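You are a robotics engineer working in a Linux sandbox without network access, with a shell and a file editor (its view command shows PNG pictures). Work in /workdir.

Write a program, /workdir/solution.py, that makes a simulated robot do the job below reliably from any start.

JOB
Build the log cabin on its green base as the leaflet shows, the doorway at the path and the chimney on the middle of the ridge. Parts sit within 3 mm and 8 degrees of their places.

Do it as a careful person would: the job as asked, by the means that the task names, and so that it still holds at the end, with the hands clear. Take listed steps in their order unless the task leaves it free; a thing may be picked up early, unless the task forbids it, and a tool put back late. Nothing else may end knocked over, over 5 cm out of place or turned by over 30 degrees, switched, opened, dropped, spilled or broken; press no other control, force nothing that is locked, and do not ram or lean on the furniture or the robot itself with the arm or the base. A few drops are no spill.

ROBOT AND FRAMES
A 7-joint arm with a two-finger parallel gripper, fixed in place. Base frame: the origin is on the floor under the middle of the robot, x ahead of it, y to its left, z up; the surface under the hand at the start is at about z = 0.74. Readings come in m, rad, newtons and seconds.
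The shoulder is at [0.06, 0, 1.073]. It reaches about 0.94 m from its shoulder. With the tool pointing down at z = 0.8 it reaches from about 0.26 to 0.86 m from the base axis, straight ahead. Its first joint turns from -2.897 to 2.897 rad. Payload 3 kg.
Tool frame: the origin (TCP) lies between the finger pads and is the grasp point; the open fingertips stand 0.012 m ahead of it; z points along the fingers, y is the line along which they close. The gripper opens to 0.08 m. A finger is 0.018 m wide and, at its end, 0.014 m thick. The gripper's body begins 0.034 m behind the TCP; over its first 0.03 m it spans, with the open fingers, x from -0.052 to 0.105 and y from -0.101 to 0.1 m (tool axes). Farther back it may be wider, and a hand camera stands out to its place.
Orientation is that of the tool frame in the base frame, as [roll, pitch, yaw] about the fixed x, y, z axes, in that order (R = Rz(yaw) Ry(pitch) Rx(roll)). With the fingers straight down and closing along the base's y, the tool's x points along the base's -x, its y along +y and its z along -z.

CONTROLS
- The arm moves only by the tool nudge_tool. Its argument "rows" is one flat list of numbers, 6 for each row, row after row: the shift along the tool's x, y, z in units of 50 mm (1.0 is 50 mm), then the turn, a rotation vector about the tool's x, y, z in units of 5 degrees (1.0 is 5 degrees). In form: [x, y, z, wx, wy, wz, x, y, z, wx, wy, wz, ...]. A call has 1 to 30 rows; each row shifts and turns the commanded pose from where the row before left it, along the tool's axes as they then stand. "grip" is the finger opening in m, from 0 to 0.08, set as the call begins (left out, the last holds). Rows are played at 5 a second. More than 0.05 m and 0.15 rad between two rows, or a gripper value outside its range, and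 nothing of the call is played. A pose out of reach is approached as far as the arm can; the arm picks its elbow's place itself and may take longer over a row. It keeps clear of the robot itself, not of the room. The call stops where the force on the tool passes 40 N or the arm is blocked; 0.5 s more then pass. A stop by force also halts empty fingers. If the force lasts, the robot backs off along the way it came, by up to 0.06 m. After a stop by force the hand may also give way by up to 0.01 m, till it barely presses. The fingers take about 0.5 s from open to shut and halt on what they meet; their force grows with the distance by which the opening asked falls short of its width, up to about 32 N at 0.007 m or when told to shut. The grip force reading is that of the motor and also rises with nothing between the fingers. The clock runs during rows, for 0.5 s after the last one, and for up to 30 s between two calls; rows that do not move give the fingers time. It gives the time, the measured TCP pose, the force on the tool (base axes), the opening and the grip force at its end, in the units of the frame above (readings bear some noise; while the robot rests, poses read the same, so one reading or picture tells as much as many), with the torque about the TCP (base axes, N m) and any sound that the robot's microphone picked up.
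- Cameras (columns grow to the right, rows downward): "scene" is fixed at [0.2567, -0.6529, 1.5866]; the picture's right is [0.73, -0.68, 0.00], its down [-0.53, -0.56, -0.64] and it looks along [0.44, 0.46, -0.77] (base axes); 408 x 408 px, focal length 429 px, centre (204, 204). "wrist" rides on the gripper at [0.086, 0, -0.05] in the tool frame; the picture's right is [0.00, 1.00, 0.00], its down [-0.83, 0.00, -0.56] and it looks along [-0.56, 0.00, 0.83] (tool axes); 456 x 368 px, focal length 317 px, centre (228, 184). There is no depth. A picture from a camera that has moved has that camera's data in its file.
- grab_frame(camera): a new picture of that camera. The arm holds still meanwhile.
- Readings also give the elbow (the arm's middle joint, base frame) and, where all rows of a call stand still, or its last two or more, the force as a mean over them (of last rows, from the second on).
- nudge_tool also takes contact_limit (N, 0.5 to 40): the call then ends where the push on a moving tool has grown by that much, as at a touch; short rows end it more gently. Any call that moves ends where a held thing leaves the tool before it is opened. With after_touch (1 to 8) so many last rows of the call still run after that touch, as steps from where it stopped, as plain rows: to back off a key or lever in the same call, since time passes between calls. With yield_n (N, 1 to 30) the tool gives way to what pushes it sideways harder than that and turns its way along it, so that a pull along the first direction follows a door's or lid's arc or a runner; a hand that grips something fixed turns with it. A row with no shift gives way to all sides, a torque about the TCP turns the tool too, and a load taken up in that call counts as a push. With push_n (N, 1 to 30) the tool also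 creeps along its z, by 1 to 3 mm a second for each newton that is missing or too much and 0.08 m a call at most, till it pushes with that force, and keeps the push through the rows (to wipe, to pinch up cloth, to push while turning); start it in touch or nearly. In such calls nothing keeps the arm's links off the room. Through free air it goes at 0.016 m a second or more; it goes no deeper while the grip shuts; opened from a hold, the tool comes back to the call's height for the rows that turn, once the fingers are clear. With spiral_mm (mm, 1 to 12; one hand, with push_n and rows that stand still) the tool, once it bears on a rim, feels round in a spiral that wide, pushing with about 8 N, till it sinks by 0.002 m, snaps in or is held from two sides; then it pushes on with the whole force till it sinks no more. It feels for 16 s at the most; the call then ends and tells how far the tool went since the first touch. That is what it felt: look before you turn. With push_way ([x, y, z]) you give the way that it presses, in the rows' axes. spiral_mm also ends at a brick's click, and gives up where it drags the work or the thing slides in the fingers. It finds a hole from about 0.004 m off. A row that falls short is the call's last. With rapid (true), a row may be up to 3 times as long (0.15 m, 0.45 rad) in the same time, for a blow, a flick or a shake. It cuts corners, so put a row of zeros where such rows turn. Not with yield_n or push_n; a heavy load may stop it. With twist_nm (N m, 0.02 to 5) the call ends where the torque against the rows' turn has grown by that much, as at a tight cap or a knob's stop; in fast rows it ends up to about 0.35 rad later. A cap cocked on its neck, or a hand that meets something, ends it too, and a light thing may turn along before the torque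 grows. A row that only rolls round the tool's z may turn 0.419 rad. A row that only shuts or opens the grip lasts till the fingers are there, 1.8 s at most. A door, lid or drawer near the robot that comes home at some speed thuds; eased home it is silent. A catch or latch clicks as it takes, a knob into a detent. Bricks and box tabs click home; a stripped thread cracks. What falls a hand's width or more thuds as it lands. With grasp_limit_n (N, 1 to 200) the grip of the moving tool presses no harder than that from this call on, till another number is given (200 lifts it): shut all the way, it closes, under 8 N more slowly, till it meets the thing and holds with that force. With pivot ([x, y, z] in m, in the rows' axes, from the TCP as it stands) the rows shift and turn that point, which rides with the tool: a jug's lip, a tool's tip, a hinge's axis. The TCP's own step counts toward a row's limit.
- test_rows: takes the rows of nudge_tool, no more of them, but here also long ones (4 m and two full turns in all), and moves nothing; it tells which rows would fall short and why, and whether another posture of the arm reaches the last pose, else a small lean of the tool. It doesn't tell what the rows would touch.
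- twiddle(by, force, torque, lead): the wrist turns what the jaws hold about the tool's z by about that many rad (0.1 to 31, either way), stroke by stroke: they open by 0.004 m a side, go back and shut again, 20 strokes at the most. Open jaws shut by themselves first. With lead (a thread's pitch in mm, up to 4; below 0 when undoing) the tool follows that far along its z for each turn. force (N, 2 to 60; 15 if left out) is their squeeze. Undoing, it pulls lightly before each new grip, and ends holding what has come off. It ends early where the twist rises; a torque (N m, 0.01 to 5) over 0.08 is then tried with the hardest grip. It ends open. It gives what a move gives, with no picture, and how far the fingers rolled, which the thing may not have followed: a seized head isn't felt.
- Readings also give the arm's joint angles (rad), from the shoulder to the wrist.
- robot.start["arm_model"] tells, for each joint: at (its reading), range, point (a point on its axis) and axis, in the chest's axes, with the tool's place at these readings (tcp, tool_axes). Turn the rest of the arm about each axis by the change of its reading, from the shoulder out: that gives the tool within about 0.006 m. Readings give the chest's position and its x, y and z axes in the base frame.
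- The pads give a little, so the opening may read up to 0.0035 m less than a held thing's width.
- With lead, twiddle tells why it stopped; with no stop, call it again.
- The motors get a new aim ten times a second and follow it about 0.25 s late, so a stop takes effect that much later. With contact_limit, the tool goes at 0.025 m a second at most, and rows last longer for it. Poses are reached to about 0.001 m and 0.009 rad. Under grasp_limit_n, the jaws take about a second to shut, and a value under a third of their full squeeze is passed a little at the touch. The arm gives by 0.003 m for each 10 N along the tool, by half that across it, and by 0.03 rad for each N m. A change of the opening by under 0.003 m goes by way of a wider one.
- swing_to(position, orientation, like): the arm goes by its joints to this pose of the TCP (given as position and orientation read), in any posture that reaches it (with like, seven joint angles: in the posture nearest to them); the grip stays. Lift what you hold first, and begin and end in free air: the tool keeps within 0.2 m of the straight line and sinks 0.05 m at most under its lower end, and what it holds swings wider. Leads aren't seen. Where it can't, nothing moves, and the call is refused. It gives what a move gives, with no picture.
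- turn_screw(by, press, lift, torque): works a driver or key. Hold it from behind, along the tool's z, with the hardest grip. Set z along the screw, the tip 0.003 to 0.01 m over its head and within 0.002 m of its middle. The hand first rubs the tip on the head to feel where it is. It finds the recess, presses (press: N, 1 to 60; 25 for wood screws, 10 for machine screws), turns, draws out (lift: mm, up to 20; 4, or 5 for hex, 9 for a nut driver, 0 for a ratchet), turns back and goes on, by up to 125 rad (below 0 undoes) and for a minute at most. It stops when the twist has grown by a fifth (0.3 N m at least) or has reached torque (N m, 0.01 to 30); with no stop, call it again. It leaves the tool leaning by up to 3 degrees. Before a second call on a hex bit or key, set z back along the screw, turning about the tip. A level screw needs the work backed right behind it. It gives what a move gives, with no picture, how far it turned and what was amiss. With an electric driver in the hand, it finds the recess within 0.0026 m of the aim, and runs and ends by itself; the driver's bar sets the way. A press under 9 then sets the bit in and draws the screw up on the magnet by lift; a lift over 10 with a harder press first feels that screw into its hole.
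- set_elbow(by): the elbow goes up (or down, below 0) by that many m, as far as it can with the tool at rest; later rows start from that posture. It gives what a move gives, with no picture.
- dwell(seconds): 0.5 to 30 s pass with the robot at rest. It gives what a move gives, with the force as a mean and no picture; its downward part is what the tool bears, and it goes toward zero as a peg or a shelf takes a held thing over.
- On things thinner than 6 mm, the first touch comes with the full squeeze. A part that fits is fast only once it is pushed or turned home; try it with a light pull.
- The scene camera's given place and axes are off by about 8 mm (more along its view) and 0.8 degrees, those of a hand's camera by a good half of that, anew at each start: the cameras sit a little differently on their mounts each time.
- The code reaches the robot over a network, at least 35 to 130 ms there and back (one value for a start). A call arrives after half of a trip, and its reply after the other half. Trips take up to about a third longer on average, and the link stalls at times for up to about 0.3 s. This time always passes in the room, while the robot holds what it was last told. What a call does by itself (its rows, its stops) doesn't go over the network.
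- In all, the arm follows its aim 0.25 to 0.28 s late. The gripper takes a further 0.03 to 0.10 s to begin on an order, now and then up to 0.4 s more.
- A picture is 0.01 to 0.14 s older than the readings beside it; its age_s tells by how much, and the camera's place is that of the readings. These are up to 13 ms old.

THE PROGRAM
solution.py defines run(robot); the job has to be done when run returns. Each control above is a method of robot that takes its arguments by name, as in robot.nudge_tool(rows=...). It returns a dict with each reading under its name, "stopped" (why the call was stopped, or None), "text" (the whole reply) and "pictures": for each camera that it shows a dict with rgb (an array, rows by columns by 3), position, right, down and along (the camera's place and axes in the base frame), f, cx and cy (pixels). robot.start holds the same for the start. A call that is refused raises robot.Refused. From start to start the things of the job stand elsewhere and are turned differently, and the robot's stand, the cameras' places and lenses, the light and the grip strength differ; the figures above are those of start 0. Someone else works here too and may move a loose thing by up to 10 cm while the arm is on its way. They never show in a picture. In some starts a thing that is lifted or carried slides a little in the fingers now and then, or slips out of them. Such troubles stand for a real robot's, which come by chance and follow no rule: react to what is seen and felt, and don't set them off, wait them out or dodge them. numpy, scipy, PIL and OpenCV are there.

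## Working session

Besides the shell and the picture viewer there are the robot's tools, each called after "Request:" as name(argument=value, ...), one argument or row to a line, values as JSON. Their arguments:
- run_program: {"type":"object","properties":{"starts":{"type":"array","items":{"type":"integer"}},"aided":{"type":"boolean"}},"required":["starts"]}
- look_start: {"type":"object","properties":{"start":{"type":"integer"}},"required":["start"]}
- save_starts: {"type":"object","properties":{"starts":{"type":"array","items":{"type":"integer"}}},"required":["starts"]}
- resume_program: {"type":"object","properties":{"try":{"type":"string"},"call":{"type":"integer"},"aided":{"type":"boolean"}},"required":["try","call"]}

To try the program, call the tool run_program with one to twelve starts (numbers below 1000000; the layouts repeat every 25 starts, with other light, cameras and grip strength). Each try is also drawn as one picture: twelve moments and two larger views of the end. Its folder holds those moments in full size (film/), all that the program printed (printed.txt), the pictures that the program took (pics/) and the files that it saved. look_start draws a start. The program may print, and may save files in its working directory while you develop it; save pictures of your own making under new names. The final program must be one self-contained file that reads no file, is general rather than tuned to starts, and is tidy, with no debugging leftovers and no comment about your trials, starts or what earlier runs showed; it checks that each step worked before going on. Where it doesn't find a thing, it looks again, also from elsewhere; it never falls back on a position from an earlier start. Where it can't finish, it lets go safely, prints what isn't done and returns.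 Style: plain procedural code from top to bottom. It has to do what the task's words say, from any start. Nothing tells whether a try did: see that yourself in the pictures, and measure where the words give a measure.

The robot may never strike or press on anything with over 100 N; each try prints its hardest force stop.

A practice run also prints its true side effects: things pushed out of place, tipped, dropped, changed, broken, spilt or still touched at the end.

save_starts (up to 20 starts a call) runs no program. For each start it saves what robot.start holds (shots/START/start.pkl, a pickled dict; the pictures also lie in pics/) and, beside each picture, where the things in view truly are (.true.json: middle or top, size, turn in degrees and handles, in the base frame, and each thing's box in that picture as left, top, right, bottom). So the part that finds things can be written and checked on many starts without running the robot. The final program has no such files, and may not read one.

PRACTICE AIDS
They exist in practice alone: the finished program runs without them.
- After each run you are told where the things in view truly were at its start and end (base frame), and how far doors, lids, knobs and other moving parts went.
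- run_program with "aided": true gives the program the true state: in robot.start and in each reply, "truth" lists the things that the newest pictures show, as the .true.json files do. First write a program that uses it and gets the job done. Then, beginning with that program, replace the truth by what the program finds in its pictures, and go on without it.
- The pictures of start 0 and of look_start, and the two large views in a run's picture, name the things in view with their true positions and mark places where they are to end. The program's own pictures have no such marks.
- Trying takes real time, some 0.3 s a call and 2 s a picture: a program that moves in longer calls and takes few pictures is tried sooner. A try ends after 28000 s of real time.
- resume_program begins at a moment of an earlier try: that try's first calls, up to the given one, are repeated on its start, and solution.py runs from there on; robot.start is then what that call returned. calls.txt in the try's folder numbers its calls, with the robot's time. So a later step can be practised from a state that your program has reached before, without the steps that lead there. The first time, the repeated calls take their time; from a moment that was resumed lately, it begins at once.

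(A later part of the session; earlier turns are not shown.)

Request:
run_program(
  starts=[249,250,252,254,255,257,259,260,261,263,266,269],
)

```text
start 249: the program ran to its end; ended at 1021 s after 558 calls; force stops 0; side effects: none; picture: runs/058_start249/film.png
truly, at the start (base frame, m): cabin base middle [0.534, 0.485, 0.757], turned -45.0 degrees; side wall log middle [0.274, 0.655, 0.759], turned -46.0 degrees; side wall log middle [0.306, 0.686, 0.759], turned -46.0 degrees; side wall log middle [0.339, 0.717, 0.759], turned -46.0 degrees; side wall log middle [0.371, 0.749, 0.759], turned -46.0 degrees; side wall log middle [0.378, 0.818, 0.759], turned -47.0 degrees; end wall log middle [0.47, 0.236, 0.75], turned -55.0 degrees; door log middle [0.369, 0.533, 0.759], turned -121.0 degrees; end wall log middle [0.623, 0.3, 0.759], turned -45.0 degrees; door log middle [0.426, 0.625, 0.759], turned 162.0 degrees; end wall log middle [0.655, 0.332, 0.759], turned -45.0 degrees; door log middle [0.526, 0.628, 0.75], turned -136.0 degrees; end wall log middle [0.687, 0.363, 0.759], turned -45.0 degrees; cabin gable middle [0.719, 0.395, 0.77], turned -45.0 degrees; roof panel middle [0.78, 0.273, 0.76], turned 45.0 degrees; cabin gable middle [0.75, 0.427, 0.77], turned -45.0 degrees
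truly, at the end (base frame, m): cabin base middle [0.534, 0.485, 0.757], turned -45.0 degrees; side wall log middle [0.572, 0.467, 0.803], turned 45.0 degrees; side wall log middle [0.516, 0.523, 0.783], turned -135.0 degrees; side wall log middle [0.573, 0.467, 0.783], turned -135.0 degrees; side wall log middle [0.516, 0.524, 0.803], turned -135.0 degrees; side wall log middle [0.572, 0.468, 0.822], turned -135.0 degrees; side wall log middle [0.515, 0.524, 0.822], turned -135.0 degrees; door log middle [0.523, 0.417, 0.793], turned -45.0 degrees; end wall log middle [0.494, 0.445, 0.812], turned -45.0 degrees; door log middle [0.466, 0.473, 0.774], turned 135.0 degrees; end wall log middle [0.595, 0.546, 0.774], turned -45.0 degrees; door log middle [0.522, 0.417, 0.774], turned 135.0 degrees; end wall log middle [0.594, 0.546, 0.793], turned -44.0 degrees; door log middle [0.465, 0.473, 0.793], turned 135.0 degrees; end wall log middle [0.594, 0.546, 0.812], turned -45.0 degrees; cabin gable middle [0.593, 0.547, 0.843], turned -45.0 degrees
The cabin is built.

start 250: the program ran to its end; ended at 842 s after 495 calls; force stops 0; side effects: none; picture: runs/058_start250/film.png
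truly, at the start (base frame, m): cabin base middle [0.694, -0.036, 0.757], turned -92.0 degrees; side wall log middle [0.533, 0.307, 0.758], turned -108.0 degrees; side wall log middle [0.603, 0.265, 0.759], turned -91.0 degrees; side wall log middle [0.648, 0.264, 0.759], turned -91.0 degrees; side wall log middle [0.693, 0.264, 0.759], turned -91.0 degrees; side wall log middle [0.738, 0.263, 0.759], turned -91.0 degrees; side wall log middle [0.858, 0.253, 0.755], turned 35.0 degrees; door log middle [0.566, 0.156, 0.759], turned 115.0 degrees; end wall log middle [0.5, -0.203, 0.75], turned 102.0 degrees; door log middle [0.619, 0.124, 0.759], turned 0.0 degrees; end wall log middle [0.602, -0.229, 0.759], turned -90.0 degrees; door log middle [0.699, 0.12, 0.759], turned -91.0 degrees; end wall log middle [0.647, -0.229, 0.759], turned -90.0 degrees; door log middle [0.753, 0.129, 0.759], turned 56.0 degrees; end wall log middle [0.692, -0.229, 0.759], turned -90.0 degrees; cabin gable middle [0.737, -0.229, 0.77], turned -90.0 degrees
truly, at the end (base frame, m): cabin base middle [0.694, -0.036, 0.757], turned -92.0 degrees; side wall log middle [0.708, -0.077, 0.822], turned 178.0 degrees; side wall log middle [0.708, -0.076, 0.803], turned 178.0 degrees; side wall log middle [0.71, 0.003, 0.803], turned 178.0 degrees; side wall log middle [0.708, -0.076, 0.783], turned 178.0 degrees; side wall log middle [0.711, 0.003, 0.783], turned 178.0 degrees; side wall log middle [0.71, 0.003, 0.822], turned -2.0 degrees; door log middle [0.636, -0.074, 0.774], turned 88.0 degrees; end wall log middle [0.638, -0.035, 0.812], turned 88.0 degrees; door log middle [0.639, 0.006, 0.774], turned -92.0 degrees; end wall log middle [0.78, -0.039, 0.774], turned -92.0 degrees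; door log middle [0.636, -0.074, 0.793], turned -92.0 degrees; end wall log middle [0.78, -0.038, 0.793], turned -92.0 degrees; door log middle [0.639, 0.006, 0.793], turned 88.0 degrees; end wall log middle [0.78, -0.039, 0.812], turned -92.0 degrees; cabin gable middle [0.78, -0.039, 0.843], turned -92.0 degrees
The cabin is built.

start 252: the program ran to its end; ended at 1243 s after 659 calls; force stops 0; side effects: none; picture: runs/058_start252/film.png
truly, at the start (base frame, m): cabin base middle [0.627, 0.016, 0.757], turned -88.0 degrees; side wall log middle [0.427, 0.357, 0.755], turned -176.0 degrees; side wall log middle [0.553, 0.315, 0.759], turned -93.0 degrees; side wall log middle [0.597, 0.313, 0.759], turned -93.0 degrees; side wall log middle [0.642, 0.311, 0.759], turned -93.0 degrees; side wall log middle [0.687, 0.308, 0.759], turned -93.0 degrees; side wall log middle [0.732, 0.306, 0.759], turned -93.0 degrees; door log middle [0.458, 0.142, 0.747], turned -59.0 degrees; end wall log middle [0.508, -0.179, 0.759], turned -90.0 degrees; door log middle [0.57, 0.156, 0.759], turned -120.0 degrees; end wall log middle [0.553, -0.179, 0.759], turned -90.0 degrees; door log middle [0.66, 0.141, 0.759], turned 16.0 degrees; end wall log middle [0.603, -0.157, 0.759], turned 102.0 degrees; door log middle [0.716, 0.178, 0.759], turned 122.0 degrees; end wall log middle [0.643, -0.179, 0.759], turned -90.0 degrees; cabin gable middle [0.789, -0.183, 0.759], turned -98.0 degrees
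truly, at the end (base frame, m): cabin base middle [0.627, 0.016, 0.757], turned -88.0 degrees; side wall log middle [0.639, 0.056, 0.783], turned -178.0 degrees; side wall log middle [0.644, -0.023, 0.803], turned -178.0 degrees; side wall log middle [0.644, -0.024, 0.783], turned -178.0 degrees; side wall log middle [0.64, 0.056, 0.822], turned -177.0 degrees; side wall log middle [0.64, 0.056, 0.803], turned -177.0 degrees; door log middle [0.569, 0.053, 0.793], turned -88.0 degrees; end wall log middle [0.713, 0.019, 0.793], turned -87.0 degrees; door log middle [0.572, -0.027, 0.774], turned 92.0 degrees; end wall log middle [0.712, 0.019, 0.774], turned -87.0 degrees; door log middle [0.569, 0.053, 0.774], turned -87.0 degrees; end wall log middle [0.571, 0.013, 0.812], turned 93.0 degrees; end wall log middle [0.713, 0.019, 0.812], turned -87.0 degrees; cabin gable middle [0.571, 0.013, 0.843], turned -88.0 degrees; roof panel middle [0.64, 0.049, 0.853], turned -178.0 degrees; cabin gable middle [0.713, 0.019, 0.843], turned -88.0 degrees
The cabin is built.

start 254: the program ran to its end; ended at 875 s after 488 calls; force stops 0; side effects: none; picture: runs/058_start254/film.png
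truly, at the start (base frame, m): cabin base middle [0.62, -0.085, 0.757], turned -90.0 degrees; side wall log middle [0.436, 0.223, 0.755], turned -160.0 degrees; side wall log middle [0.553, 0.213, 0.759], turned -90.0 degrees; side wall log middle [0.598, 0.213, 0.759], turned -90.0 degrees; side wall log middle [0.643, 0.213, 0.759], turned -90.0 degrees; side wall log middle [0.688, 0.213, 0.759], turned -90.0 degrees; side wall log middle [0.733, 0.213, 0.759], turned -90.0 degrees; door log middle [0.473, 0.064, 0.755], turned -12.0 degrees; end wall log middle [0.49, -0.237, 0.759], turned 123.0 degrees; door log middle [0.605, 0.037, 0.759], turned -3.0 degrees; end wall log middle [0.552, -0.279, 0.759], turned -90.0 degrees; door log middle [0.704, 0.089, 0.759], turned 124.0 degrees; end wall log middle [0.599, -0.295, 0.759], turned 80.0 degrees; door log middle [0.772, 0.093, 0.75], turned 88.0 degrees; end wall log middle [0.642, -0.279, 0.759], turned -90.0 degrees; cabin gable middle [0.687, -0.279, 0.77], turned -90.0 degrees
truly, at the end (base frame, m): cabin base middle [0.62, -0.085, 0.757], turned -90.0 degrees; side wall log middle [0.635, -0.045, 0.783], turned 180.0 degrees; side wall log middle [0.635, -0.125, 0.822], turned 180.0 degrees; side wall log middle [0.635, -0.045, 0.803], turned 180.0 degrees; side wall log middle [0.635, -0.125, 0.783], turned 180.0 degrees; side wall log middle [0.636, -0.125, 0.803], turned 180.0 degrees; door log middle [0.564, -0.045, 0.793], turned -90.0 degrees; end wall log middle [0.706, -0.085, 0.774], turned -90.0 degrees; door log middle [0.564, -0.125, 0.774], turned -90.0 degrees; end wall log middle [0.707, -0.085, 0.793], turned -90.0 degrees; door log middle [0.564, -0.125, 0.793], turned 90.0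 degrees; end wall log middle [0.564, -0.085, 0.812], turned 90.0 degrees; door log middle [0.564, -0.045, 0.774], turned 90.0 degrees; end wall log middle [0.706, -0.085, 0.812], turned -90.0 degrees; cabin gable middle [0.706, -0.085, 0.843], turned -90.0 degrees; roof panel middle [0.635, -0.051, 0.853], turned 0.0 degrees
The cabin is built.

start 255: the program ran to its end; ended at 2436 s after 1200 calls; force stops 0; side effects: none; picture: runs/058_start255/film.png
truly, at the start (base frame, m): cabin base middle [0.624, -0.041, 0.757], turned -89.0 degrees; side wall log middle [0.425, 0.302, 0.754], turned 40.0 degrees; side wall log middle [0.553, 0.263, 0.759], turned -90.0 degrees; side wall log middle [0.598, 0.263, 0.759], turned -90.0 degrees; side wall log middle [0.63, 0.273, 0.759], turned 86.0 degrees; side wall log middle [0.688, 0.263, 0.759], turned -90.0 degrees; side wall log middle [0.733, 0.263, 0.759], turned -90.0 degrees; door log middle [0.416, 0.17, 0.75], turned -50.0 degrees; end wall log middle [0.508, -0.229, 0.759], turned -90.0 degrees; door log middle [0.572, 0.134, 0.759], turned 34.0 degrees; end wall log middle [0.553, -0.229, 0.759], turned -90.0 degrees; door log middle [0.636, 0.082, 0.755], turned 124.0 degrees; end wall log middle [0.604, -0.245, 0.759], turned 94.0 degrees; door log middle [0.728, 0.117, 0.759], turned -139.0 degrees; end wall log middle [0.643, -0.229, 0.759], turned -90.0 degrees; cabin gable middle [0.688, -0.229, 0.77], turned -90.0 degrees
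truly, at the end (base frame, m): cabin base middle [0.597, -0.056, 0.757], turned -90.0 degrees; side wall log middle [0.425, 0.302, 0.754], turned 40.0 degrees; side wall log middle [0.553, 0.263, 0.759], turned -90.0 degrees; side wall log middle [0.598, 0.263, 0.759], turned -90.0 degrees; side wall log middle [0.63, 0.273, 0.759], turned 86.0 degrees; side wall log middle [0.688, 0.263, 0.759], turned -90.0 degrees; side wall log middle [0.733, 0.263, 0.759], turned -90.0 degrees; door log middle [0.541, -0.097, 0.774], turned -89.0 degrees; end wall log middle [0.508, -0.229, 0.759], turned -90.0 degrees; end wall log middle [0.553, -0.229, 0.759], turned -90.0 degrees; door log middle [0.636, 0.082, 0.755], turned 124.0 degrees; end wall log middle [0.604, -0.245, 0.759], turned 94.0 degrees; door log middle [0.54, -0.017, 0.774], turned 90.0 degrees; end wall log middle [0.643, -0.229, 0.759], turned -90.0 degrees; cabin gable middle [0.688, -0.229, 0.77], turned -90.0 degrees; roof panel middle [0.644, -0.359, 0.76], turned 0.0 degrees
Not done. Still to be placed: door log, door log, end log, side log, side log, door log, door log, end log, side log, side log, end log, end log, side log, side log, gable, gable, roof panel, roof panel, chimney

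start 257: the program ran to its end; ended at 1169 s after 634 calls; force stops 0; side effects: none; picture: runs/058_start257/film.png
truly, at the start (base frame, m): cabin base middle [0.608, -0.089, 0.757], turned -86.0 degrees; side wall log middle [0.478, 0.237, 0.758], turned 118.0 degrees; side wall log middle [0.552, 0.218, 0.759], turned -91.0 degrees; side wall log middle [0.597, 0.217, 0.759], turned -91.0 degrees; side wall log middle [0.639, 0.248, 0.759], turned -97.0 degrees; side wall log middle [0.687, 0.216, 0.759], turned -91.0 degrees; side wall log middle [0.796, 0.258, 0.755], turned 45.0 degrees; door log middle [0.493, 0.102, 0.759], turned 31.0 degrees; end wall log middle [0.507, -0.279, 0.759], turned -90.0 degrees; door log middle [0.573, 0.058, 0.759], turned 144.0 degrees; end wall log middle [0.552, -0.279, 0.759], turned -90.0 degrees; door log middle [0.632, 0.086, 0.759], turned -101.0 degrees; end wall log middle [0.597, -0.279, 0.759], turned -90.0 degrees; door log middle [0.694, 0.058, 0.759], turned -91.0 degrees; end wall log middle [0.642, -0.279, 0.759], turned -90.0 degrees; cabin gable middle [0.416, -0.269, 0.762], turned 90.0 degrees
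truly, at the end (base frame, m): cabin base middle [0.608, -0.09, 0.757], turned -86.0 degrees; side wall log middle [0.626, -0.129, 0.803], turned 4.0 degrees; side wall log middle [0.621, -0.049, 0.783], turned -176.0 degrees; side wall log middle [0.62, -0.049, 0.822], turned -176.0 degrees; side wall log middle [0.626, -0.129, 0.822], turned -176.0 degrees; side wall log middle [0.626, -0.128, 0.783], turned -176.0 degrees; side wall log middle [0.621, -0.049, 0.803], turned 4.0 degrees; door log middle [0.555, -0.133, 0.793], turned -86.0 degrees; end wall log middle [0.694, -0.084, 0.793], turned -86.0 degrees; door log middle [0.55, -0.054, 0.793], turned 94.0 degrees; end wall log middle [0.553, -0.094, 0.812], turned -86.0 degrees; door log middle [0.55, -0.054, 0.774], turned -86.0 degrees; end wall log middle [0.694, -0.084, 0.812], turned -86.0 degrees; door log middle [0.555, -0.134, 0.774], turned -86.0 degrees; end wall log middle [0.694, -0.084, 0.774], turned -86.0 degrees; cabin gable middle [0.694, -0.084, 0.843], turned 94.0 degrees
The cabin is built.

start 259: the program ran to its end; ended at 1403 s after 711 calls; force stops 0; side effects: none; picture: runs/058_start259/film.png
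truly, at the start (base frame, m): cabin base middle [0.665, -0.099, 0.757], turned -88.0 degrees; side wall log middle [0.548, 0.2, 0.759], turned -85.0 degrees; side wall log middle [0.593, 0.204, 0.759], turned -85.0 degrees; side wall log middle [0.638, 0.208, 0.759], turned -85.0 degrees; side wall log middle [0.682, 0.212, 0.759], turned -85.0 degrees; side wall log middle [0.727, 0.216, 0.759], turned -85.0 degrees; side wall log middle [0.772, 0.22, 0.759], turned -85.0 degrees; door log middle [0.462, 0.08, 0.75], turned -90.0 degrees; end wall log middle [0.475, -0.257, 0.75], turned -76.0 degrees; door log middle [0.614, 0.045, 0.759], turned 147.0 degrees; end wall log middle [0.607, -0.292, 0.759], turned -91.0 degrees; door log middle [0.704, 0.069, 0.759], turned -85.0 degrees; end wall log middle [0.652, -0.293, 0.759], turned -91.0 degrees; door log middle [0.766, 0.075, 0.759], turned -85.0 degrees; end wall log middle [0.697, -0.293, 0.759], turned -91.0 degrees; cabin gable middle [0.562, -0.475, 0.77], turned -94.0 degrees
truly, at the end (base frame, m): cabin base middle [0.665, -0.099, 0.757], turned -88.0 degrees; side wall log middle [0.679, -0.059, 0.783], turned -178.0 degrees; side wall log middle [0.682, -0.138, 0.803], turned -178.0 degrees; side wall log middle [0.682, -0.137, 0.822], turned -178.0 degrees; side wall log middle [0.682, -0.139, 0.783], turned -178.0 degrees; side wall log middle [0.68, -0.058, 0.803], turned -178.0 degrees; side wall log middle [0.679, -0.057, 0.822], turned -178.0 degrees; door log middle [0.609, -0.06, 0.793], turned -88.0 degrees; end wall log middle [0.752, -0.096, 0.793], turned 92.0 degrees; door log middle [0.611, -0.14, 0.793], turned 92.0 degrees; end wall log middle [0.61, -0.099, 0.812], turned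 -88.0 degrees; door log middle [0.611, -0.141, 0.774], turned -88.0 degrees; end wall log middle [0.752, -0.095, 0.812], turned -88.0 degrees; door log middle [0.608, -0.061, 0.774], turned -88.0 degrees; end wall log middle [0.752, -0.096, 0.774], turned -88.0 degrees; cabin gable middle [0.751, -0.094, 0.843], turned -89.0 degrees
The cabin is built.

start 260: the program ran to its end; ended at 889 s after 513 calls; force stops 0; side effects: none; picture: runs/058_start260/film.png
truly, at the start (base frame, m): cabin base middle [0.493, 0.52, 0.757], turned -40.0 degrees; side wall log middle [0.101, 0.573, 0.75], turned 18.0 degrees; side wall log middle [0.272, 0.715, 0.759], turned -45.0 degrees; side wall log middle [0.303, 0.746, 0.759], turned -45.0 degrees; side wall log middle [0.335, 0.778, 0.759], turned -45.0 degrees; side wall log middle [0.367, 0.81, 0.759], turned -45.0 degrees; end wall log middle [0.437, 0.26, 0.75], turned 112.0 degrees; end wall log middle [0.576, 0.357, 0.759], turned 143.0 degrees; door log middle [0.401, 0.641, 0.759], turned 31.0 degrees; end wall log middle [0.62, 0.367, 0.759], turned -45.0 degrees; door log middle [0.479, 0.707, 0.759], turned 172.0 degrees; end wall log middle [0.651, 0.399, 0.759], turned -45.0 degrees; cabin gable middle [0.683, 0.431, 0.77], turned -45.0 degrees; roof panel middle [0.744, 0.308, 0.76], turned 45.0 degrees; cabin gable middle [0.715, 0.462, 0.77], turned -45.0 degrees; roof panel middle [0.846, 0.207, 0.758], turned -135.0 degrees
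truly, at the end (base frame, m): cabin base middle [0.493, 0.52, 0.757], turned -40.0 degrees; side wall log middle [0.533, 0.505, 0.803], turned -130.0 degrees; side wall log middle [0.472, 0.557, 0.783], turned -130.0 degrees; side wall log middle [0.533, 0.506, 0.783], turned -130.0 degrees; side wall log middle [0.472, 0.557, 0.803], turned -130.0 degrees; side wall log middle [0.534, 0.504, 0.822], turned -130.0 degrees; side wall log middle [0.473, 0.556, 0.822], turned -130.0 degrees; door log middle [0.426, 0.502, 0.774], turned -40.0 degrees; end wall log middle [0.548, 0.586, 0.774], turned 140.0 degrees; door log middle [0.488, 0.451, 0.793], turned -40.0 degrees; end wall log middle [0.457, 0.476, 0.812], turned 140.0 degrees; door log middle [0.487, 0.451, 0.774], turned -40.0 degrees; end wall log middle [0.548, 0.585, 0.812], turned -40.0 degrees; door log middle [0.427, 0.502, 0.793], turned 140.0 degrees; end wall log middle [0.548, 0.586, 0.793], turned -40.0 degrees; cabin gable middle [0.549, 0.584, 0.843], turned -40.0 degrees
The cabin is built.

start 261: the program ran to its end; ended at 1164 s after 648 calls; force stops 0; side effects: none; picture: runs/058_start261/film.png
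truly, at the start (base frame, m): cabin base middle [0.679, 0.018, 0.757], turned -86.0 degrees; side wall log middle [0.464, 0.289, 0.754], turned -155.0 degrees; side wall log middle [0.591, 0.315, 0.759], turned -86.0 degrees; side wall log middle [0.636, 0.319, 0.759], turned -86.0 degrees; side wall log middle [0.681, 0.322, 0.759], turned -86.0 degrees; side wall log middle [0.74, 0.337, 0.759], turned -72.0 degrees; side wall log middle [0.82, 0.322, 0.747], turned -88.0 degrees; door log middle [0.532, 0.217, 0.755], turned 159.0 degrees; end wall log middle [0.488, -0.21, 0.754], turned 161.0 degrees; door log middle [0.614, 0.181, 0.759], turned -47.0 degrees; end wall log middle [0.597, -0.195, 0.759], turned -87.0 degrees; door log middle [0.712, 0.163, 0.759], turned 18.0 degrees; end wall log middle [0.642, -0.193, 0.759], turned -87.0 degrees; door log middle [0.795, 0.192, 0.759], turned 61.0 degrees; end wall log middle [0.687, -0.191, 0.759], turned -87.0 degrees; cabin gable middle [0.38, -0.262, 0.762], turned 117.0 degrees
truly, at the end (base frame, m): cabin base middle [0.677, 0.018, 0.757], turned -86.0 degrees; side wall log middle [0.691, 0.059, 0.803], turned -176.0 degrees; side wall log middle [0.696, -0.021, 0.803], turned -176.0 degrees; side wall log middle [0.691, 0.059, 0.783], turned -176.0 degrees; side wall log middle [0.696, -0.021, 0.783], turned -176.0 degrees; side wall log middle [0.691, 0.06, 0.822], turned -176.0 degrees; door log middle [0.619, 0.054, 0.793], turned 94.0 degrees; end wall log middle [0.764, 0.024, 0.812], turned -86.0 degrees; door log middle [0.625, -0.025, 0.774], turned -86.0 degrees; end wall log middle [0.764, 0.023, 0.774], turned -86.0 degrees; door log middle [0.619, 0.055, 0.774], turned -86.0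 degrees; end wall log middle [0.622, 0.015, 0.812], turned -86.0 degrees; door log middle [0.624, -0.026, 0.793], turned 94.0 degrees; end wall log middle [0.764, 0.024, 0.793], turned -86.0 degrees; cabin gable middle [0.764, 0.025, 0.843], turned -86.0 degrees; roof panel middle [0.692, 0.054, 0.853], turned 4.0 degrees
The cabin is built.

start 263: the program ran to its end; ended at 936 s after 568 calls; force stops 0; side effects: none; picture: runs/058_start263/film.png
truly, at the start (base frame, m): cabin base middle [0.479, 0.57, 0.757], turned -41.0 degrees; side wall log middle [0.127, 0.543, 0.75], turned -53.0 degrees; side wall log middle [0.205, 0.718, 0.759], turned -45.0 degrees; side wall log middle [0.237, 0.75, 0.759], turned -45.0 degrees; side wall log middle [0.245, 0.806, 0.759], turned -54.0 degrees; side wall log middle [0.3, 0.814, 0.759], turned -45.0 degrees; side wall log middle [0.344, 0.829, 0.759], turned 138.0 degrees; door log middle [0.159, 0.598, 0.75], turned 161.0 degrees; end wall log middle [0.522, 0.344, 0.759], turned -45.0 degrees; door log middle [0.321, 0.634, 0.759], turned 70.0 degrees; end wall log middle [0.554, 0.375, 0.759], turned -45.0 degrees; door log middle [0.376, 0.686, 0.759], turned -45.0 degrees; end wall log middle [0.586, 0.407, 0.759], turned -45.0 degrees; door log middle [0.429, 0.706, 0.759], turned 159.0 degrees; end wall log middle [0.618, 0.439, 0.759], turned -45.0 degrees; cabin gable middle [0.65, 0.47, 0.77], turned -45.0 degrees
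truly, at the end (base frame, m): cabin base middle [0.479, 0.57, 0.757], turned -41.0 degrees; side wall log middle [0.519, 0.554, 0.783], turned -131.0 degrees; side wall log middle [0.459, 0.607, 0.783], turned -131.0 degrees; side wall log middle [0.519, 0.555, 0.803], turned -131.0 degrees; side wall log middle [0.459, 0.607, 0.803], turned -131.0 degrees; side wall log middle [0.519, 0.555, 0.822], turned -131.0 degrees; side wall log middle [0.459, 0.608, 0.822], turned 49.0 degrees; door log middle [0.412, 0.554, 0.774], turned 139.0 degrees; end wall log middle [0.442, 0.528, 0.812], turned -41.0 degrees; door log middle [0.472, 0.501, 0.774], turned -41.0 degrees; end wall log middle [0.536, 0.634, 0.793], turned -41.0 degrees; door log middle [0.472, 0.501, 0.793], turned -41.0 degrees; end wall log middle [0.536, 0.634, 0.774], turned -41.0 degrees; door log middle [0.412, 0.553, 0.793], turned 139.0 degrees; end wall log middle [0.536, 0.635, 0.812], turned -41.0 degrees; cabin gable middle [0.536, 0.635, 0.843], turned -42.0 degrees
The cabin is built.

start 266: the program ran to its end; ended at 1333 s after 708 calls; force stops 0; side effects: none; picture: runs/058_start266/film.png
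truly, at the start (base frame, m): cabin base middle [0.692, 0.019, 0.757], turned -94.0 degrees; side wall log middle [0.603, 0.313, 0.759], turned -90.0 degrees; side wall log middle [0.648, 0.313, 0.759], turned -90.0 degrees; side wall log middle [0.693, 0.313, 0.759], turned -90.0 degrees; side wall log middle [0.738, 0.313, 0.759], turned -90.0 degrees; side wall log middle [0.837, 0.404, 0.747], turned -63.0 degrees; door log middle [0.588, 0.183, 0.759], turned -25.0 degrees; end wall log middle [0.491, -0.147, 0.75], turned -101.0 degrees; door log middle [0.639, 0.169, 0.759], turned -90.0 degrees; end wall log middle [0.589, -0.192, 0.759], turned 67.0 degrees; door log middle [0.747, 0.183, 0.759], turned -22.0 degrees; end wall log middle [0.647, -0.179, 0.759], turned -90.0 degrees; door log middle [0.803, 0.159, 0.759], turned 68.0 degrees; end wall log middle [0.692, -0.179, 0.759], turned -90.0 degrees; cabin gable middle [0.739, -0.166, 0.77], turned -86.0 degrees; roof panel middle [0.694, -0.309, 0.76], turned 0.0 degrees
truly, at the end (base frame, m): cabin base middle [0.691, 0.019, 0.757], turned -94.0 degrees; side wall log middle [0.704, -0.022, 0.783], turned -4.0 degrees; side wall log middle [0.704, -0.022, 0.822], turned 176.0 degrees; side wall log middle [0.704, -0.022, 0.803], turned 176.0 degrees; side wall log middle [0.709, 0.058, 0.803], turned 176.0 degrees; side wall log middle [0.71, 0.058, 0.783], turned 176.0 degrees; side wall log middle [0.71, 0.058, 0.822], turned 176.0 degrees; door log middle [0.633, -0.017, 0.793], turned -94.0 degrees; end wall log middle [0.636, 0.022, 0.812], turned -94.0 degrees; door log middle [0.639, 0.063, 0.774], turned -94.0 degrees; end wall log middle [0.777, 0.013, 0.774], turned 86.0 degrees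; door log middle [0.633, -0.016, 0.774], turned -94.0 degrees; end wall log middle [0.777, 0.014, 0.793], turned -94.0 degrees; door log middle [0.638, 0.063, 0.793], turned 86.0 degrees; end wall log middle [0.778, 0.014, 0.812], turned -94.0 degrees; cabin gable middle [0.778, 0.013, 0.843], turned -94.0 degrees
The cabin is built.

start 269: the program ran to its end; ended at 896 s after 513 calls; force stops 0; side effects: none; picture: runs/058_start269/film.png
truly, at the start (base frame, m): cabin base middle [0.569, 0.444, 0.757], turned -44.0 degrees; side wall log middle [0.238, 0.562, 0.756], turned 100.0 degrees; side wall log middle [0.311, 0.612, 0.759], turned -45.0 degrees; side wall log middle [0.346, 0.659, 0.759], turned 133.0 degrees; side wall log middle [0.374, 0.676, 0.759], turned -45.0 degrees; side wall log middle [0.406, 0.707, 0.759], turned -45.0 degrees; side wall log middle [0.487, 0.781, 0.755], turned 13.0 degrees; door log middle [0.395, 0.492, 0.759], turned -45.0 degrees; end wall log middle [0.615, 0.231, 0.759], turned 136.0 degrees; door log middle [0.433, 0.57, 0.759], turned 27.0 degrees; end wall log middle [0.659, 0.264, 0.759], turned -45.0 degrees; door log middle [0.482, 0.547, 0.759], turned 27.0 degrees; end wall log middle [0.69, 0.296, 0.759], turned -45.0 degrees; door log middle [0.537, 0.646, 0.759], turned 128.0 degrees; end wall log middle [0.722, 0.328, 0.759], turned -45.0 degrees; cabin gable middle [0.494, 0.189, 0.762], turned -152.0 degrees
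truly, at the end (base frame, m): cabin base middle [0.569, 0.444, 0.757], turned -44.0 degrees; side wall log middle [0.55, 0.483, 0.783], turned 45.0 degrees; side wall log middle [0.608, 0.427, 0.783], turned -134.0 degrees; side wall log middle [0.55, 0.483, 0.822], turned 46.0 degrees; side wall log middle [0.607, 0.428, 0.822], turned -134.0 degrees; side wall log middle [0.608, 0.427, 0.803], turned -134.0 degrees; side wall log middle [0.551, 0.483, 0.803], turned 46.0 degrees; door log middle [0.558, 0.376, 0.793], turned -44.0 degrees; end wall log middle [0.529, 0.404, 0.812], turned 136.0 degrees; door log middle [0.501, 0.432, 0.774], turned -44.0 degrees; end wall log middle [0.629, 0.506, 0.812], turned -44.0 degrees; door log middle [0.558, 0.376, 0.774], turned -45.0 degrees; end wall log middle [0.629, 0.505, 0.774], turned -44.0 degrees; door log middle [0.501, 0.432, 0.793], turned 136.0 degrees; end wall log middle [0.629, 0.506, 0.793], turned -44.0 degrees; cabin gable middle [0.628, 0.507, 0.843], turned -44.0 degrees
The cabin is built.
```

```bash
cd /workdir && grep -v '^~\|search$' runs/058_start255/log.txt | cut -c1-220 | head -90
```

```text
cal [0. 0. 0. 0. 0. 0.02 0.82 0.74 0.76 0.63 0.72 0.23]
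   leaning roof panel 0.57 0.58 [0.09 0.02 1.]
   seen roof panel [672.8 -516.8 761.2] 0.58
   leaning roof panel 0.48 0.57 [-0. -0.02 1.]
   seen roof panel [642.1 -361.2 762.] 0.57
   leaning gable 0.48 0.66 [0.06 -0.01 1.]
   leaning gable 0.44 0.47 [-0.16 -0.01 0.99]
   miss gable [736. -224. 757.8] 0.47
   leaning side log 0.54 0.55 [0.02 0. 1.]
   seen side log [423.9 303.4 758.7] 0.55
   leaning side log 0.42 0.5 [0.02 -0.03 1.]
   miss side log [553.7 267.2 756.4] 0.5
   leaning side log 0.52 0.55 [-0.01 0. 1.]
   seen side log [690.9 264.9 752.1] 0.55
   leaning side log 0.43 0.53 [-0.1 -0.01 0.99]
   seen side log [629. 274.5 757.7] 0.53
   leaning side log 0.42 0.5 [0.03 -0.02 1.]
   miss side log [598.9 268.3 756.3] 0.5
   leaning side log 0.46 0.43 [-0.01 0.52 -0.86]
   miss side log [606.1 -96.8 776.2] 0.46
   leaning side log 0.5 0.5 [-0.01 0.03 1.]
   seen side log [736.2 266.3 753.1] 0.5
   leaning end log 0.5 0.52 [-0.02 0.22 0.97]
   seen end log [552.6 -225.3 760.] 0.52
   leaning end log 0.51 0.65 [0.08 -0.1 0.99]
   leaning end log 0.36 0.5 [-0.01 -0.04 1.]
   seen end log [645.1 -223.1 743.1] 0.5
   leaning end log 0.32 0.38 [0.13 -0.02 0.99]
   leaning end log 0.49 0.54 [-0.01 0. 1.]
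   seen end log [604.6 -240.1 759.5] 0.54
   leaning door log 0.6 0.63 [0. -0.23 0.97]
   seen door log [731.7 120.7 760.] 0.63
   leaning door log 0.36 0.42 [-0.34 -0.26 0.9]
   miss door log [551.8 333.5 755.] 0.42
   leaning door log 0.34 0.44 [0.34 0.47 -0.81]
   miss door log [596.4 334.4 758.4] 0.44
   leaning door log 0.43 0.51 [0.01 0.03 1.]
   seen door log [574.6 134.6 756.9] 0.51
   leaning door log 0.48 0.5 [0.02 0.02 1.]
   seen door log [417.6 167.2 749.4] 0.5
   leaning door log 0.55 0.56 [0.41 -0.01 0.91]
   seen door log [636.5 80.3 757.5] 0.56
   miss chimney [486.1 -512.7 755.4] 0.62
   miss chimney [822. 182.4 752.9] 0.41
   miss chimney [808.2 -199.6 763.4] 0.52
   0 survey
   gone roof panel [672.8 -516.8 761.2] 0.82
   gone roof panel [642.1 -361.2 762.] 0.69
   gone side log [690.9 264.9 752.1] 0.65
   gone end log [645.1 -223.1 743.1] 0.5
   gone end log [604.6 -240.1 759.5] 0.5
   gone door log [731.7 120.7 760.] 0.67
   gone door log [636.5 80.3 757.5] 0.39
   leaning roof panel 0.46 0.47 [0.05 -0.08 1.]
   miss roof panel [675.6 -519.5 744.9] 0.47
   leaning gable 0.63 0.63 [0.01 -0.01 1.]
   seen gable [732.6 -228.8 771.3] 0.63
   leaning side log 0.35 0.49 [-0.12 -0.05 0.99]
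   miss side log [597.6 264. 753.3] 0.49
   leaning side log 0.54 0.55 [-0. -0.02 1.]
   seen side log [687.9 266.4 757.] 0.55
   leaning side log 0.42 0.55 [-0. -0.07 1.]
   seen side log [550.5 263.4 764.5] 0.55
   leaning side log 0.38 0.48 [0.1 0.03 0.99]
   miss side log [641. -258.8 742.7] 0.48
   leaning end log 0.4 0.51 [-0.06 0.06 1.]
   seen end log [641. -227.5 749.6] 0.51
   leaning end log 0.36 0.43 [-0. -0.25 0.97]
   miss end log [597.6 291.5 755.1] 0.43
   leaning end log 0.44 0.47 [0.01 -0.04 1.]
   miss end log [595.3 232.6 764.9] 0.47
   leaning end log 0.43 0.55 [0.06 0.02 1.]
   seen end log [602.9 -245.8 747.7] 0.55
   leaning door log 0.32 0.67 [-0.38 0.49 0.79]
   miss roof panel [673.1 -517.8 757.9] 0.47
   miss roof panel [642.1 -357.9 763.2] 0.46
   gone side log [687.9 266.4 757.] 0.65
   gone side log [550.5 263.4 764.5] 0.51
   leaning side log 0.58 0.59 [-0. -0.02 1.]
   seen side log [596.2 262.5 760.5] 0.59
   leaning side log 0.57 0.57 [-0.01 0. 1.]
   seen side log [551.6 261.5 759.8] 0.57
   leaning side log 0.64 0.65 [-0.02 -0.03 1.]
   gone door log [574.6 134.6 756.9] 0.8
   gone side log [736.2 266.3 753.1] 0.8
found 18 black 0 mount [1.3 0.9 3.4 0. -0.4 -1.5] [638.7 -40.9 763.6]
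0 door log t 211.1 from [674. -104. 779.5] [-0.38 0.49 0.79] grasp [0. 1.9 11.8] [0. -0.26 -0.97] 21 [0. 0. 1.] False
   5 close [3.3 5.5 -2.8 0.3 -0.9 -2.] 0.45
   blocked [0.4 2.8 -51. -0.1 -0.1 0.] [-0.2, 0.5, 0.3] 
   gone end log [552.6 -225.3 760.] 0.63
```

```bash
cd /workdir && cat src/80_run.py && cat src/40_base.py
```

```text
# ---------------------------------------------------------------- the job

def view_base(world, ahead, distance, yaw, tilt):
    away = world["room"][:3, 0]
    return look(world, world["base"]["pose"][:3, 3] + ahead * away, distance, heading(away) + yaw * DEG, tilt * DEG)


def sight_base(world):
    """Finds the base roughly from high above. Gives the view that shows it, or None."""
    last = world["base"]["pose"]
    for yaw, distance in ((0, 0.38), (0, 0.5), (60, 0.5), (-60, 0.5)):
        view = view_base(world, 0, distance, yaw, 18)
        poses = spot_base(view, last[2, 3])
        if poses:
            move_base(world, min(poses, key=lambda pose: gap_between(pose, last)[1]) if world["built"] else poses[0])
            fit_base(world, [view], (10, 6, 3))
            return view
    return None


def place_room(world):
    """Puts the leaflet and the workbench where they roughly stand to the base, rather too near than too far."""
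    middle = world["base"]["pose"] @ shift(-15 * MM, 0, -LAWN * MM)
    world["room"] = middle @ turn(z=np.pi * (middle[:2, 0] @ middle[:2, 3] < 0)) @ shift(0.175)
    world["leaflet"]["pose"] = world["room"] @ shift(-15 * MM)
    world["workbench"]["pose"] = world["room"] @ shift(y=40 * MM - HALF_TABLE)


def guess_base(world):
    """Finds the base roughly in the scene picture, or else by looking around. Tells whether it did."""
    picture = world["robot"].grab_frame(camera="scene")["pictures"]["scene"]
    height = world["table"] + LAWN * MM
    poses = spot_base(make_view(picture, colour_cast([picture["rgb"]])), height)
    for bearing in np.array([0, 20, 40, -20, -40]) * DEG:
        if not poses:
            target = apply(turn(z=bearing), (0.66, 0, height))
            poses = spot_base(look(world, target, 0.5, bearing, 16 * DEG), height)
    if poses:
        world["base"]["pose"] = poses[0]
        place_room(world)
    return bool(poses)


def find_base(world):
    """Finds the base, and on it the camera's true seat on the hand. Gives the views of it, or None."""
    for _ in range(4):
        views = [guess_base(world) and sight_base(world)]
        if not views[0]:
            continue
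        place_room(world)
        for stance in ((0, 0.25, 80, 28), (-0.06, 0.15, 170, 22), (0.06, 0.15, 20, 46),
                       (0, 0.25, -80, 28), (-0.06, 0.15, 0, 10)):
            views.append(view_base(world, *stance))
            fit_mount(world, views, (16, 10, 6, 3, 2))
        log("cal", np.array([[base_misfit(world, view), agreement(SHAPES["base"], world["base"]["pose"], [view])] for view in views]).T.ravel())
        if all(base_misfit(world, view) < 0.03 or agreement(SHAPES["base"], world["base"]["pose"], [view]) > 0.7
               for view in views):
            world["table"] = world["base"]["pose"][2, 3] - LAWN * MM
            place_room(world)
            return views
        world["mount"] = np.eye(4)
    return None


def find_leaflet(world, base_views):
    """Finds the leaflet, and with it how far back the room's origin lies."""
    room = world["room"]
    views = [look(world, apply(room, (0.09, y, 0.16)), 0.44, heading(room[:3, 0]), 52 * DEG) for y in (-0.1, 0.1)]
    fit_leaflet(world, base_views + views)
    world["room"] = room @ shift(step_between(room, world["leaflet"]["pose"])[0])


def follow_base(world):
    """Finds the base anew, in case it has been moved."""
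    view = sight_base(world)
    if view:
        fit_base(world, [view, view_base(world, 0, 0.27, -80, 28), view_base(world, 0, 0.27, 80, 28)], (10, 6, 3, 2))
    debug(world, "FOLLOW", view, "base", world["base"]["pose"])


def clear_doubt(world):
    """Searches the place where something may have changed, if there is one."""
    if world["doubt"] is not None:
        search(world, world["doubt"])
        world["doubt"] = None


def in_place(world, number, views):
    """Refits the built part with this number to the views. Tells whether it is where the leaflet has it."""
    part = world["built"][number]
    goal = world["base"]["pose"] @ STEPS[number][1]
    goal = min((goal @ alike for alike in part["shape"]["alike"]), key=lambda pose: gap_between(pose, part["pose"])[1])
    guesses = [goal, part["pose"], shift(z=4.5 * MM) @ goal]
    part["score"], pose = best_fit(world, part["kind"], guesses, views, (8, 5, 3, 2), part)
    debug(world, "check", views[-1], part["kind"], pose, goal, part["score"], views[0], quiet=number < len(world["built"]) - 1)
    if part["score"] < 0.45:
        return False
    part["pose"] = pose
    distance, angle = gap_between(goal, pose)
    lifted = (apply(pose, part["shape"]["corners"]) - apply(goal, part["shape"]["corners"]))[:, 2].max()
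    return distance < 2.4 * MM and angle < 6 * DEG and lifted < 3 * MM


def check_cabin(world):
    """Looks whether the base and the newest parts are in place. Parts that are not count as loose again."""
    views = [snap(world)] if world["doubt"] is None else []
    for yaw in (80, -80, 0):
        views.append(view_base(world, 0, 0.27 + 0.004 * len(world["built"]), yaw, 28))
        if yaw == 80 and base_misfit(world, views[-1]) > 0.03:
            follow_base(world)
            views, world["doubt"] = [snap(world)], world["base"]["pose"][:3, 3]
        clear_doubt(world)
        wrong = [number for number in range(len(world["built"]))[-3:] if not in_place(world, number, views)]
        if not wrong:
            return
    world["loose"] += [part for part in world["built"][wrong[0]:] if part["score"] >= 0.45]
    world["built"] = world["built"][:wrong[0]]
    if not all_found(world):
        world["doubt"] = world["base"]["pose"][:3, 3]
    log("   WRONG", wrong)


def build(world):
    """Moves parts until the cabin stands, no move is left, or too many moves have gone into one step."""
    moves = [0] * len(STEPS)
    while len(world["built"]) < len(STEPS) and max(moves) < 36:
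        moves[len(world["built"])] += 1
        clear_doubt(world)
        move = plan_move(world)
        if move is None:
            world.update(loose=[dict(part, doubted=True) for part in world["loose"]], failed=[])
            find_parts(world, survey(world, 0, 0.34))
            search(world, world["base"]["pose"][:3, 3])
            move = plan_move(world)
        if move is None:
            return
        log(len(world["built"]), move["part"]["kind"], "t", world["reading"]["clock"], "from", move["part"]["pose"][:3, 3] / MM, move["part"]["pose"][2, :3], *(["stroke", (move["path"][-1] - move["path"][0])[:3, 3] / MM, move["path"][0][:3, 2]] if "path" in move else ["grasp", move["grasp"]["pose"][:3, 3] / MM, move["grasp"]["pose"][:3, 2], round(move["opening"] / MM), move["goal"][2, :3], move["final"]]))
        if "path" in move:
            stroke(world, move)
        elif pick_up(world, move) and (not deliver(world, move) or move["final"]):
            check_cabin(world)


def take_stock(world):
    """Finds the base, its surroundings and the parts. Tells whether the base is there."""
    base_views = find_base(world)
    if base_views is None:
        return False
    world["black"] = black_level(base_views)
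    find_leaflet(world, base_views)
    views = survey(world, 0, 0.36)
    find_workbench(world, views)
    find_boards(world, views)
    find_parts(world, views)
    debug(world, "survey", views + base_views)
    search_table(world, 70, 0.3)
    log("found", len(world["loose"]), "black", world["black"], "mount", step_between(np.eye(4), world["mount"]) / U, world["base"]["pose"][:3, 3] / MM)
    return True


def run(robot):
    world = new_world(robot)
    try:
        if take_stock(world):
            build(world)
            view_base(world, 0, 0.35, 80, 28)
        else:
            print("The base was not found.")
    except robot.Refused as refusal:
        print("A move was refused:", refusal)
        log("REFUSED", traceback.format_exc())
        if world["held"]:
            let_go(world)
    debug(world, "finish", None)
    if len(world["built"]) == len(STEPS):
        print("The cabin is built.")
    else:
        print("Not done. Still to be placed:", ", ".join(kind for kind, _ in STEPS[len(world["built"]):]))
# ---------------------------------------------------------------- the base and the leaflet

def spot_base(view, height):
    """The two rough poses of the base that fit its lawn in the view, the one with the path in place first."""
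    lawn = cv2.morphologyEx((view["maps"]["lawn"] > 0.5).astype(np.uint8), cv2.MORPH_OPEN, np.ones((3, 3)))
    contours = cv2.findContours(lawn, cv2.RETR_EXTERNAL, cv2.CHAIN_APPROX_NONE)[0]
    for contour in sorted(contours, key=cv2.contourArea, reverse=True)[:3]:
        points = unproject(view, contour[:, 0].astype(float), height)
        (x, y), sides, angle = cv2.minAreaRect((points[:, :2] / MM).astype(np.float32))
        if 235 < max(sides) < 330 and 140 < min(sides) < 225:
            yaw = angle * DEG + (np.pi / 2 if sides[1] > sides[0] else 0)
            poses = [shift(x * MM, y * MM, height) @ turn(z=yaw + flip) @ shift(15 * MM) for flip in (0, np.pi)]
            path = grid(np.arange(-135, -90, 5), (-8, 0, 8), (0,)) * MM
            return sorted(poses, key=lambda pose: pick_pixels(lawn, project(view, apply(pose, path))[None]).mean())
    return []


def move_base(world, pose):
    """Notes a new pose of the base, with all that stands on it."""
    change = pose @ inverse(world["base"]["pose"])
    for thing in [world["base"]] + world["built"]:
        thing["pose"] = change @ thing["pose"]


def fit_base(world, views, reaches):
    move_base(world, fit(SHAPES["base"], world["base"]["pose"], views, reaches,
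                         leeway(30, 30, 0.001, 0.0001, 0.0001, 10), hulls(world["built"] + world["loose"])))


def base_misfit(world, view, hiders=()):
    """The share of the well-lit lawn in the view that is not where the base's noted pose puts it."""
    lawn = SHAPES["base"]["hull"][:1], world["base"]["pose"]
    rest = SHAPES["base"]["solids"][1:], world["base"]["pose"]
    free = unexplained(view, view["fingers"] + list(hiders) + hulls([world["leaflet"]] + world["loose"]))
    covered = (unexplained(view, [lawn]) == 1) | (unexplained(view, [rest] + hulls(world["built"])) == 0)
    lit = view["light"] > np.percentile(view["light"], 80) - 0.7
    on, off = (cv2.erode(mask.astype(np.uint8) & free, np.ones((13, 13))) & lit for mask in (~covered, covered))
    lacking, stray = (cv2.morphologyEx(mask & (view["maps"][colour] > 0.5), cv2.MORPH_OPEN, np.ones((5, 5)))
                      for mask, colour in ((on, "bare"), (off, "lawn")))
    return (lacking.sum() + stray.sum()) / (on.sum() + stray.sum() + 1000)


def new_world(robot):
    """All that is known about the robot and the room. What has not been seen yet is put out of the arm's reach."""
    start = robot.start
    tool = tool_pose(start)
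    picture = start["pictures"]["wrist"]
    cast = colour_cast([picture["rgb"]])
    world = {"robot": robot, "reading": start, "tool": tool, "aim": tool, "table": 0.74,
             "shoulder": np.add(start["chest position"], start["arm_model"]["point"][1]),
             "cast": cast, "black": 0, "lens": inverse(tool) @ make_view(picture, cast)["camera"], "mount": np.eye(4),
             "boards": [], "loose": [], "built": [], "held": None, "hold": None,
             "failed": [], "doubt": None, "hunch": (0, None)}
    world["room"] = shift(2, 0, world["table"])
    for kind in ("base", "leaflet", "workbench"):
        world[kind] = make_thing(kind, world["room"].copy())
    return world


def fit_leaflet(world, views):
    """Finds the pose in which the leaflet's rim has bright paper inside it: first how far back, then how far aside."""
    up, left = np.array([0.495, 0, 0.869]) * MM, np.array([0, MM, 0])
    rim = [(y * left, up) for y in range(-200, 201, 25)] + [(300 * up + y * left, -up) for y in range(-200, 201, 50)]
    rim += [(rise * up + side * 210 * left, -side * left) for rise, side in product(range(10, 300, 25), (-1, 1))]
    x, y, z = np.transpose([point + depth * inward for depth in (2, 4, -2, -6) for point, inward in rim])
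    for ahead, aside, most_yaw, scale in ((150, 0, 12, 1), (12, 222, 4, 1), (24, 60, 8, 0.2)):
        pose = world["leaflet"]["pose"]
        steps = scale * grid(np.arange(-ahead, ahead + 1, 3) * MM, np.arange(-aside, aside + 1, 3) * MM,
                             np.arange(-most_yaw, most_yaw + 1) * DEG)
        cos, sin = np.cos(steps[:, 2:]), np.sin(steps[:, 2:])
        points = np.stack([steps[:, :1] + cos * x - sin * y, steps[:, 1:2] + sin * x + cos * y, 0 * cos + z], -1)
        points = apply(pose, points.reshape(-1, 3))
        scores = -np.linalg.norm(steps, axis=1)
        for view in views:
            light = np.log(view["smooth"].min(2) + 10)
            free = np.pad(unexplained(view, view["fingers"] + hulls([world["base"]]))[1:-1, 1:-1], 1)
            pixels = project(view, points).reshape(len(steps), -1, 2)
            shade, seen = (pick_pixels(image, pixels).reshape(len(steps), -1, len(rim)) for image in (light, free))
            inner, outer = shade[:, :2].mean(1), shade[:, 2:].max(1)
            marks = ramp(inner - outer, 0.02, 0.2) * ramp(inner - np.percentile(light, 99), -0.9, -0.35)
            scores += ((marks - (0.35 if aside else 0)) * seen.min(1)).sum(1)
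        best = steps[np.argmax(scores)]
        world["leaflet"]["pose"] = pose @ shift(*best[:2]) @ turn(z=best[2])
```

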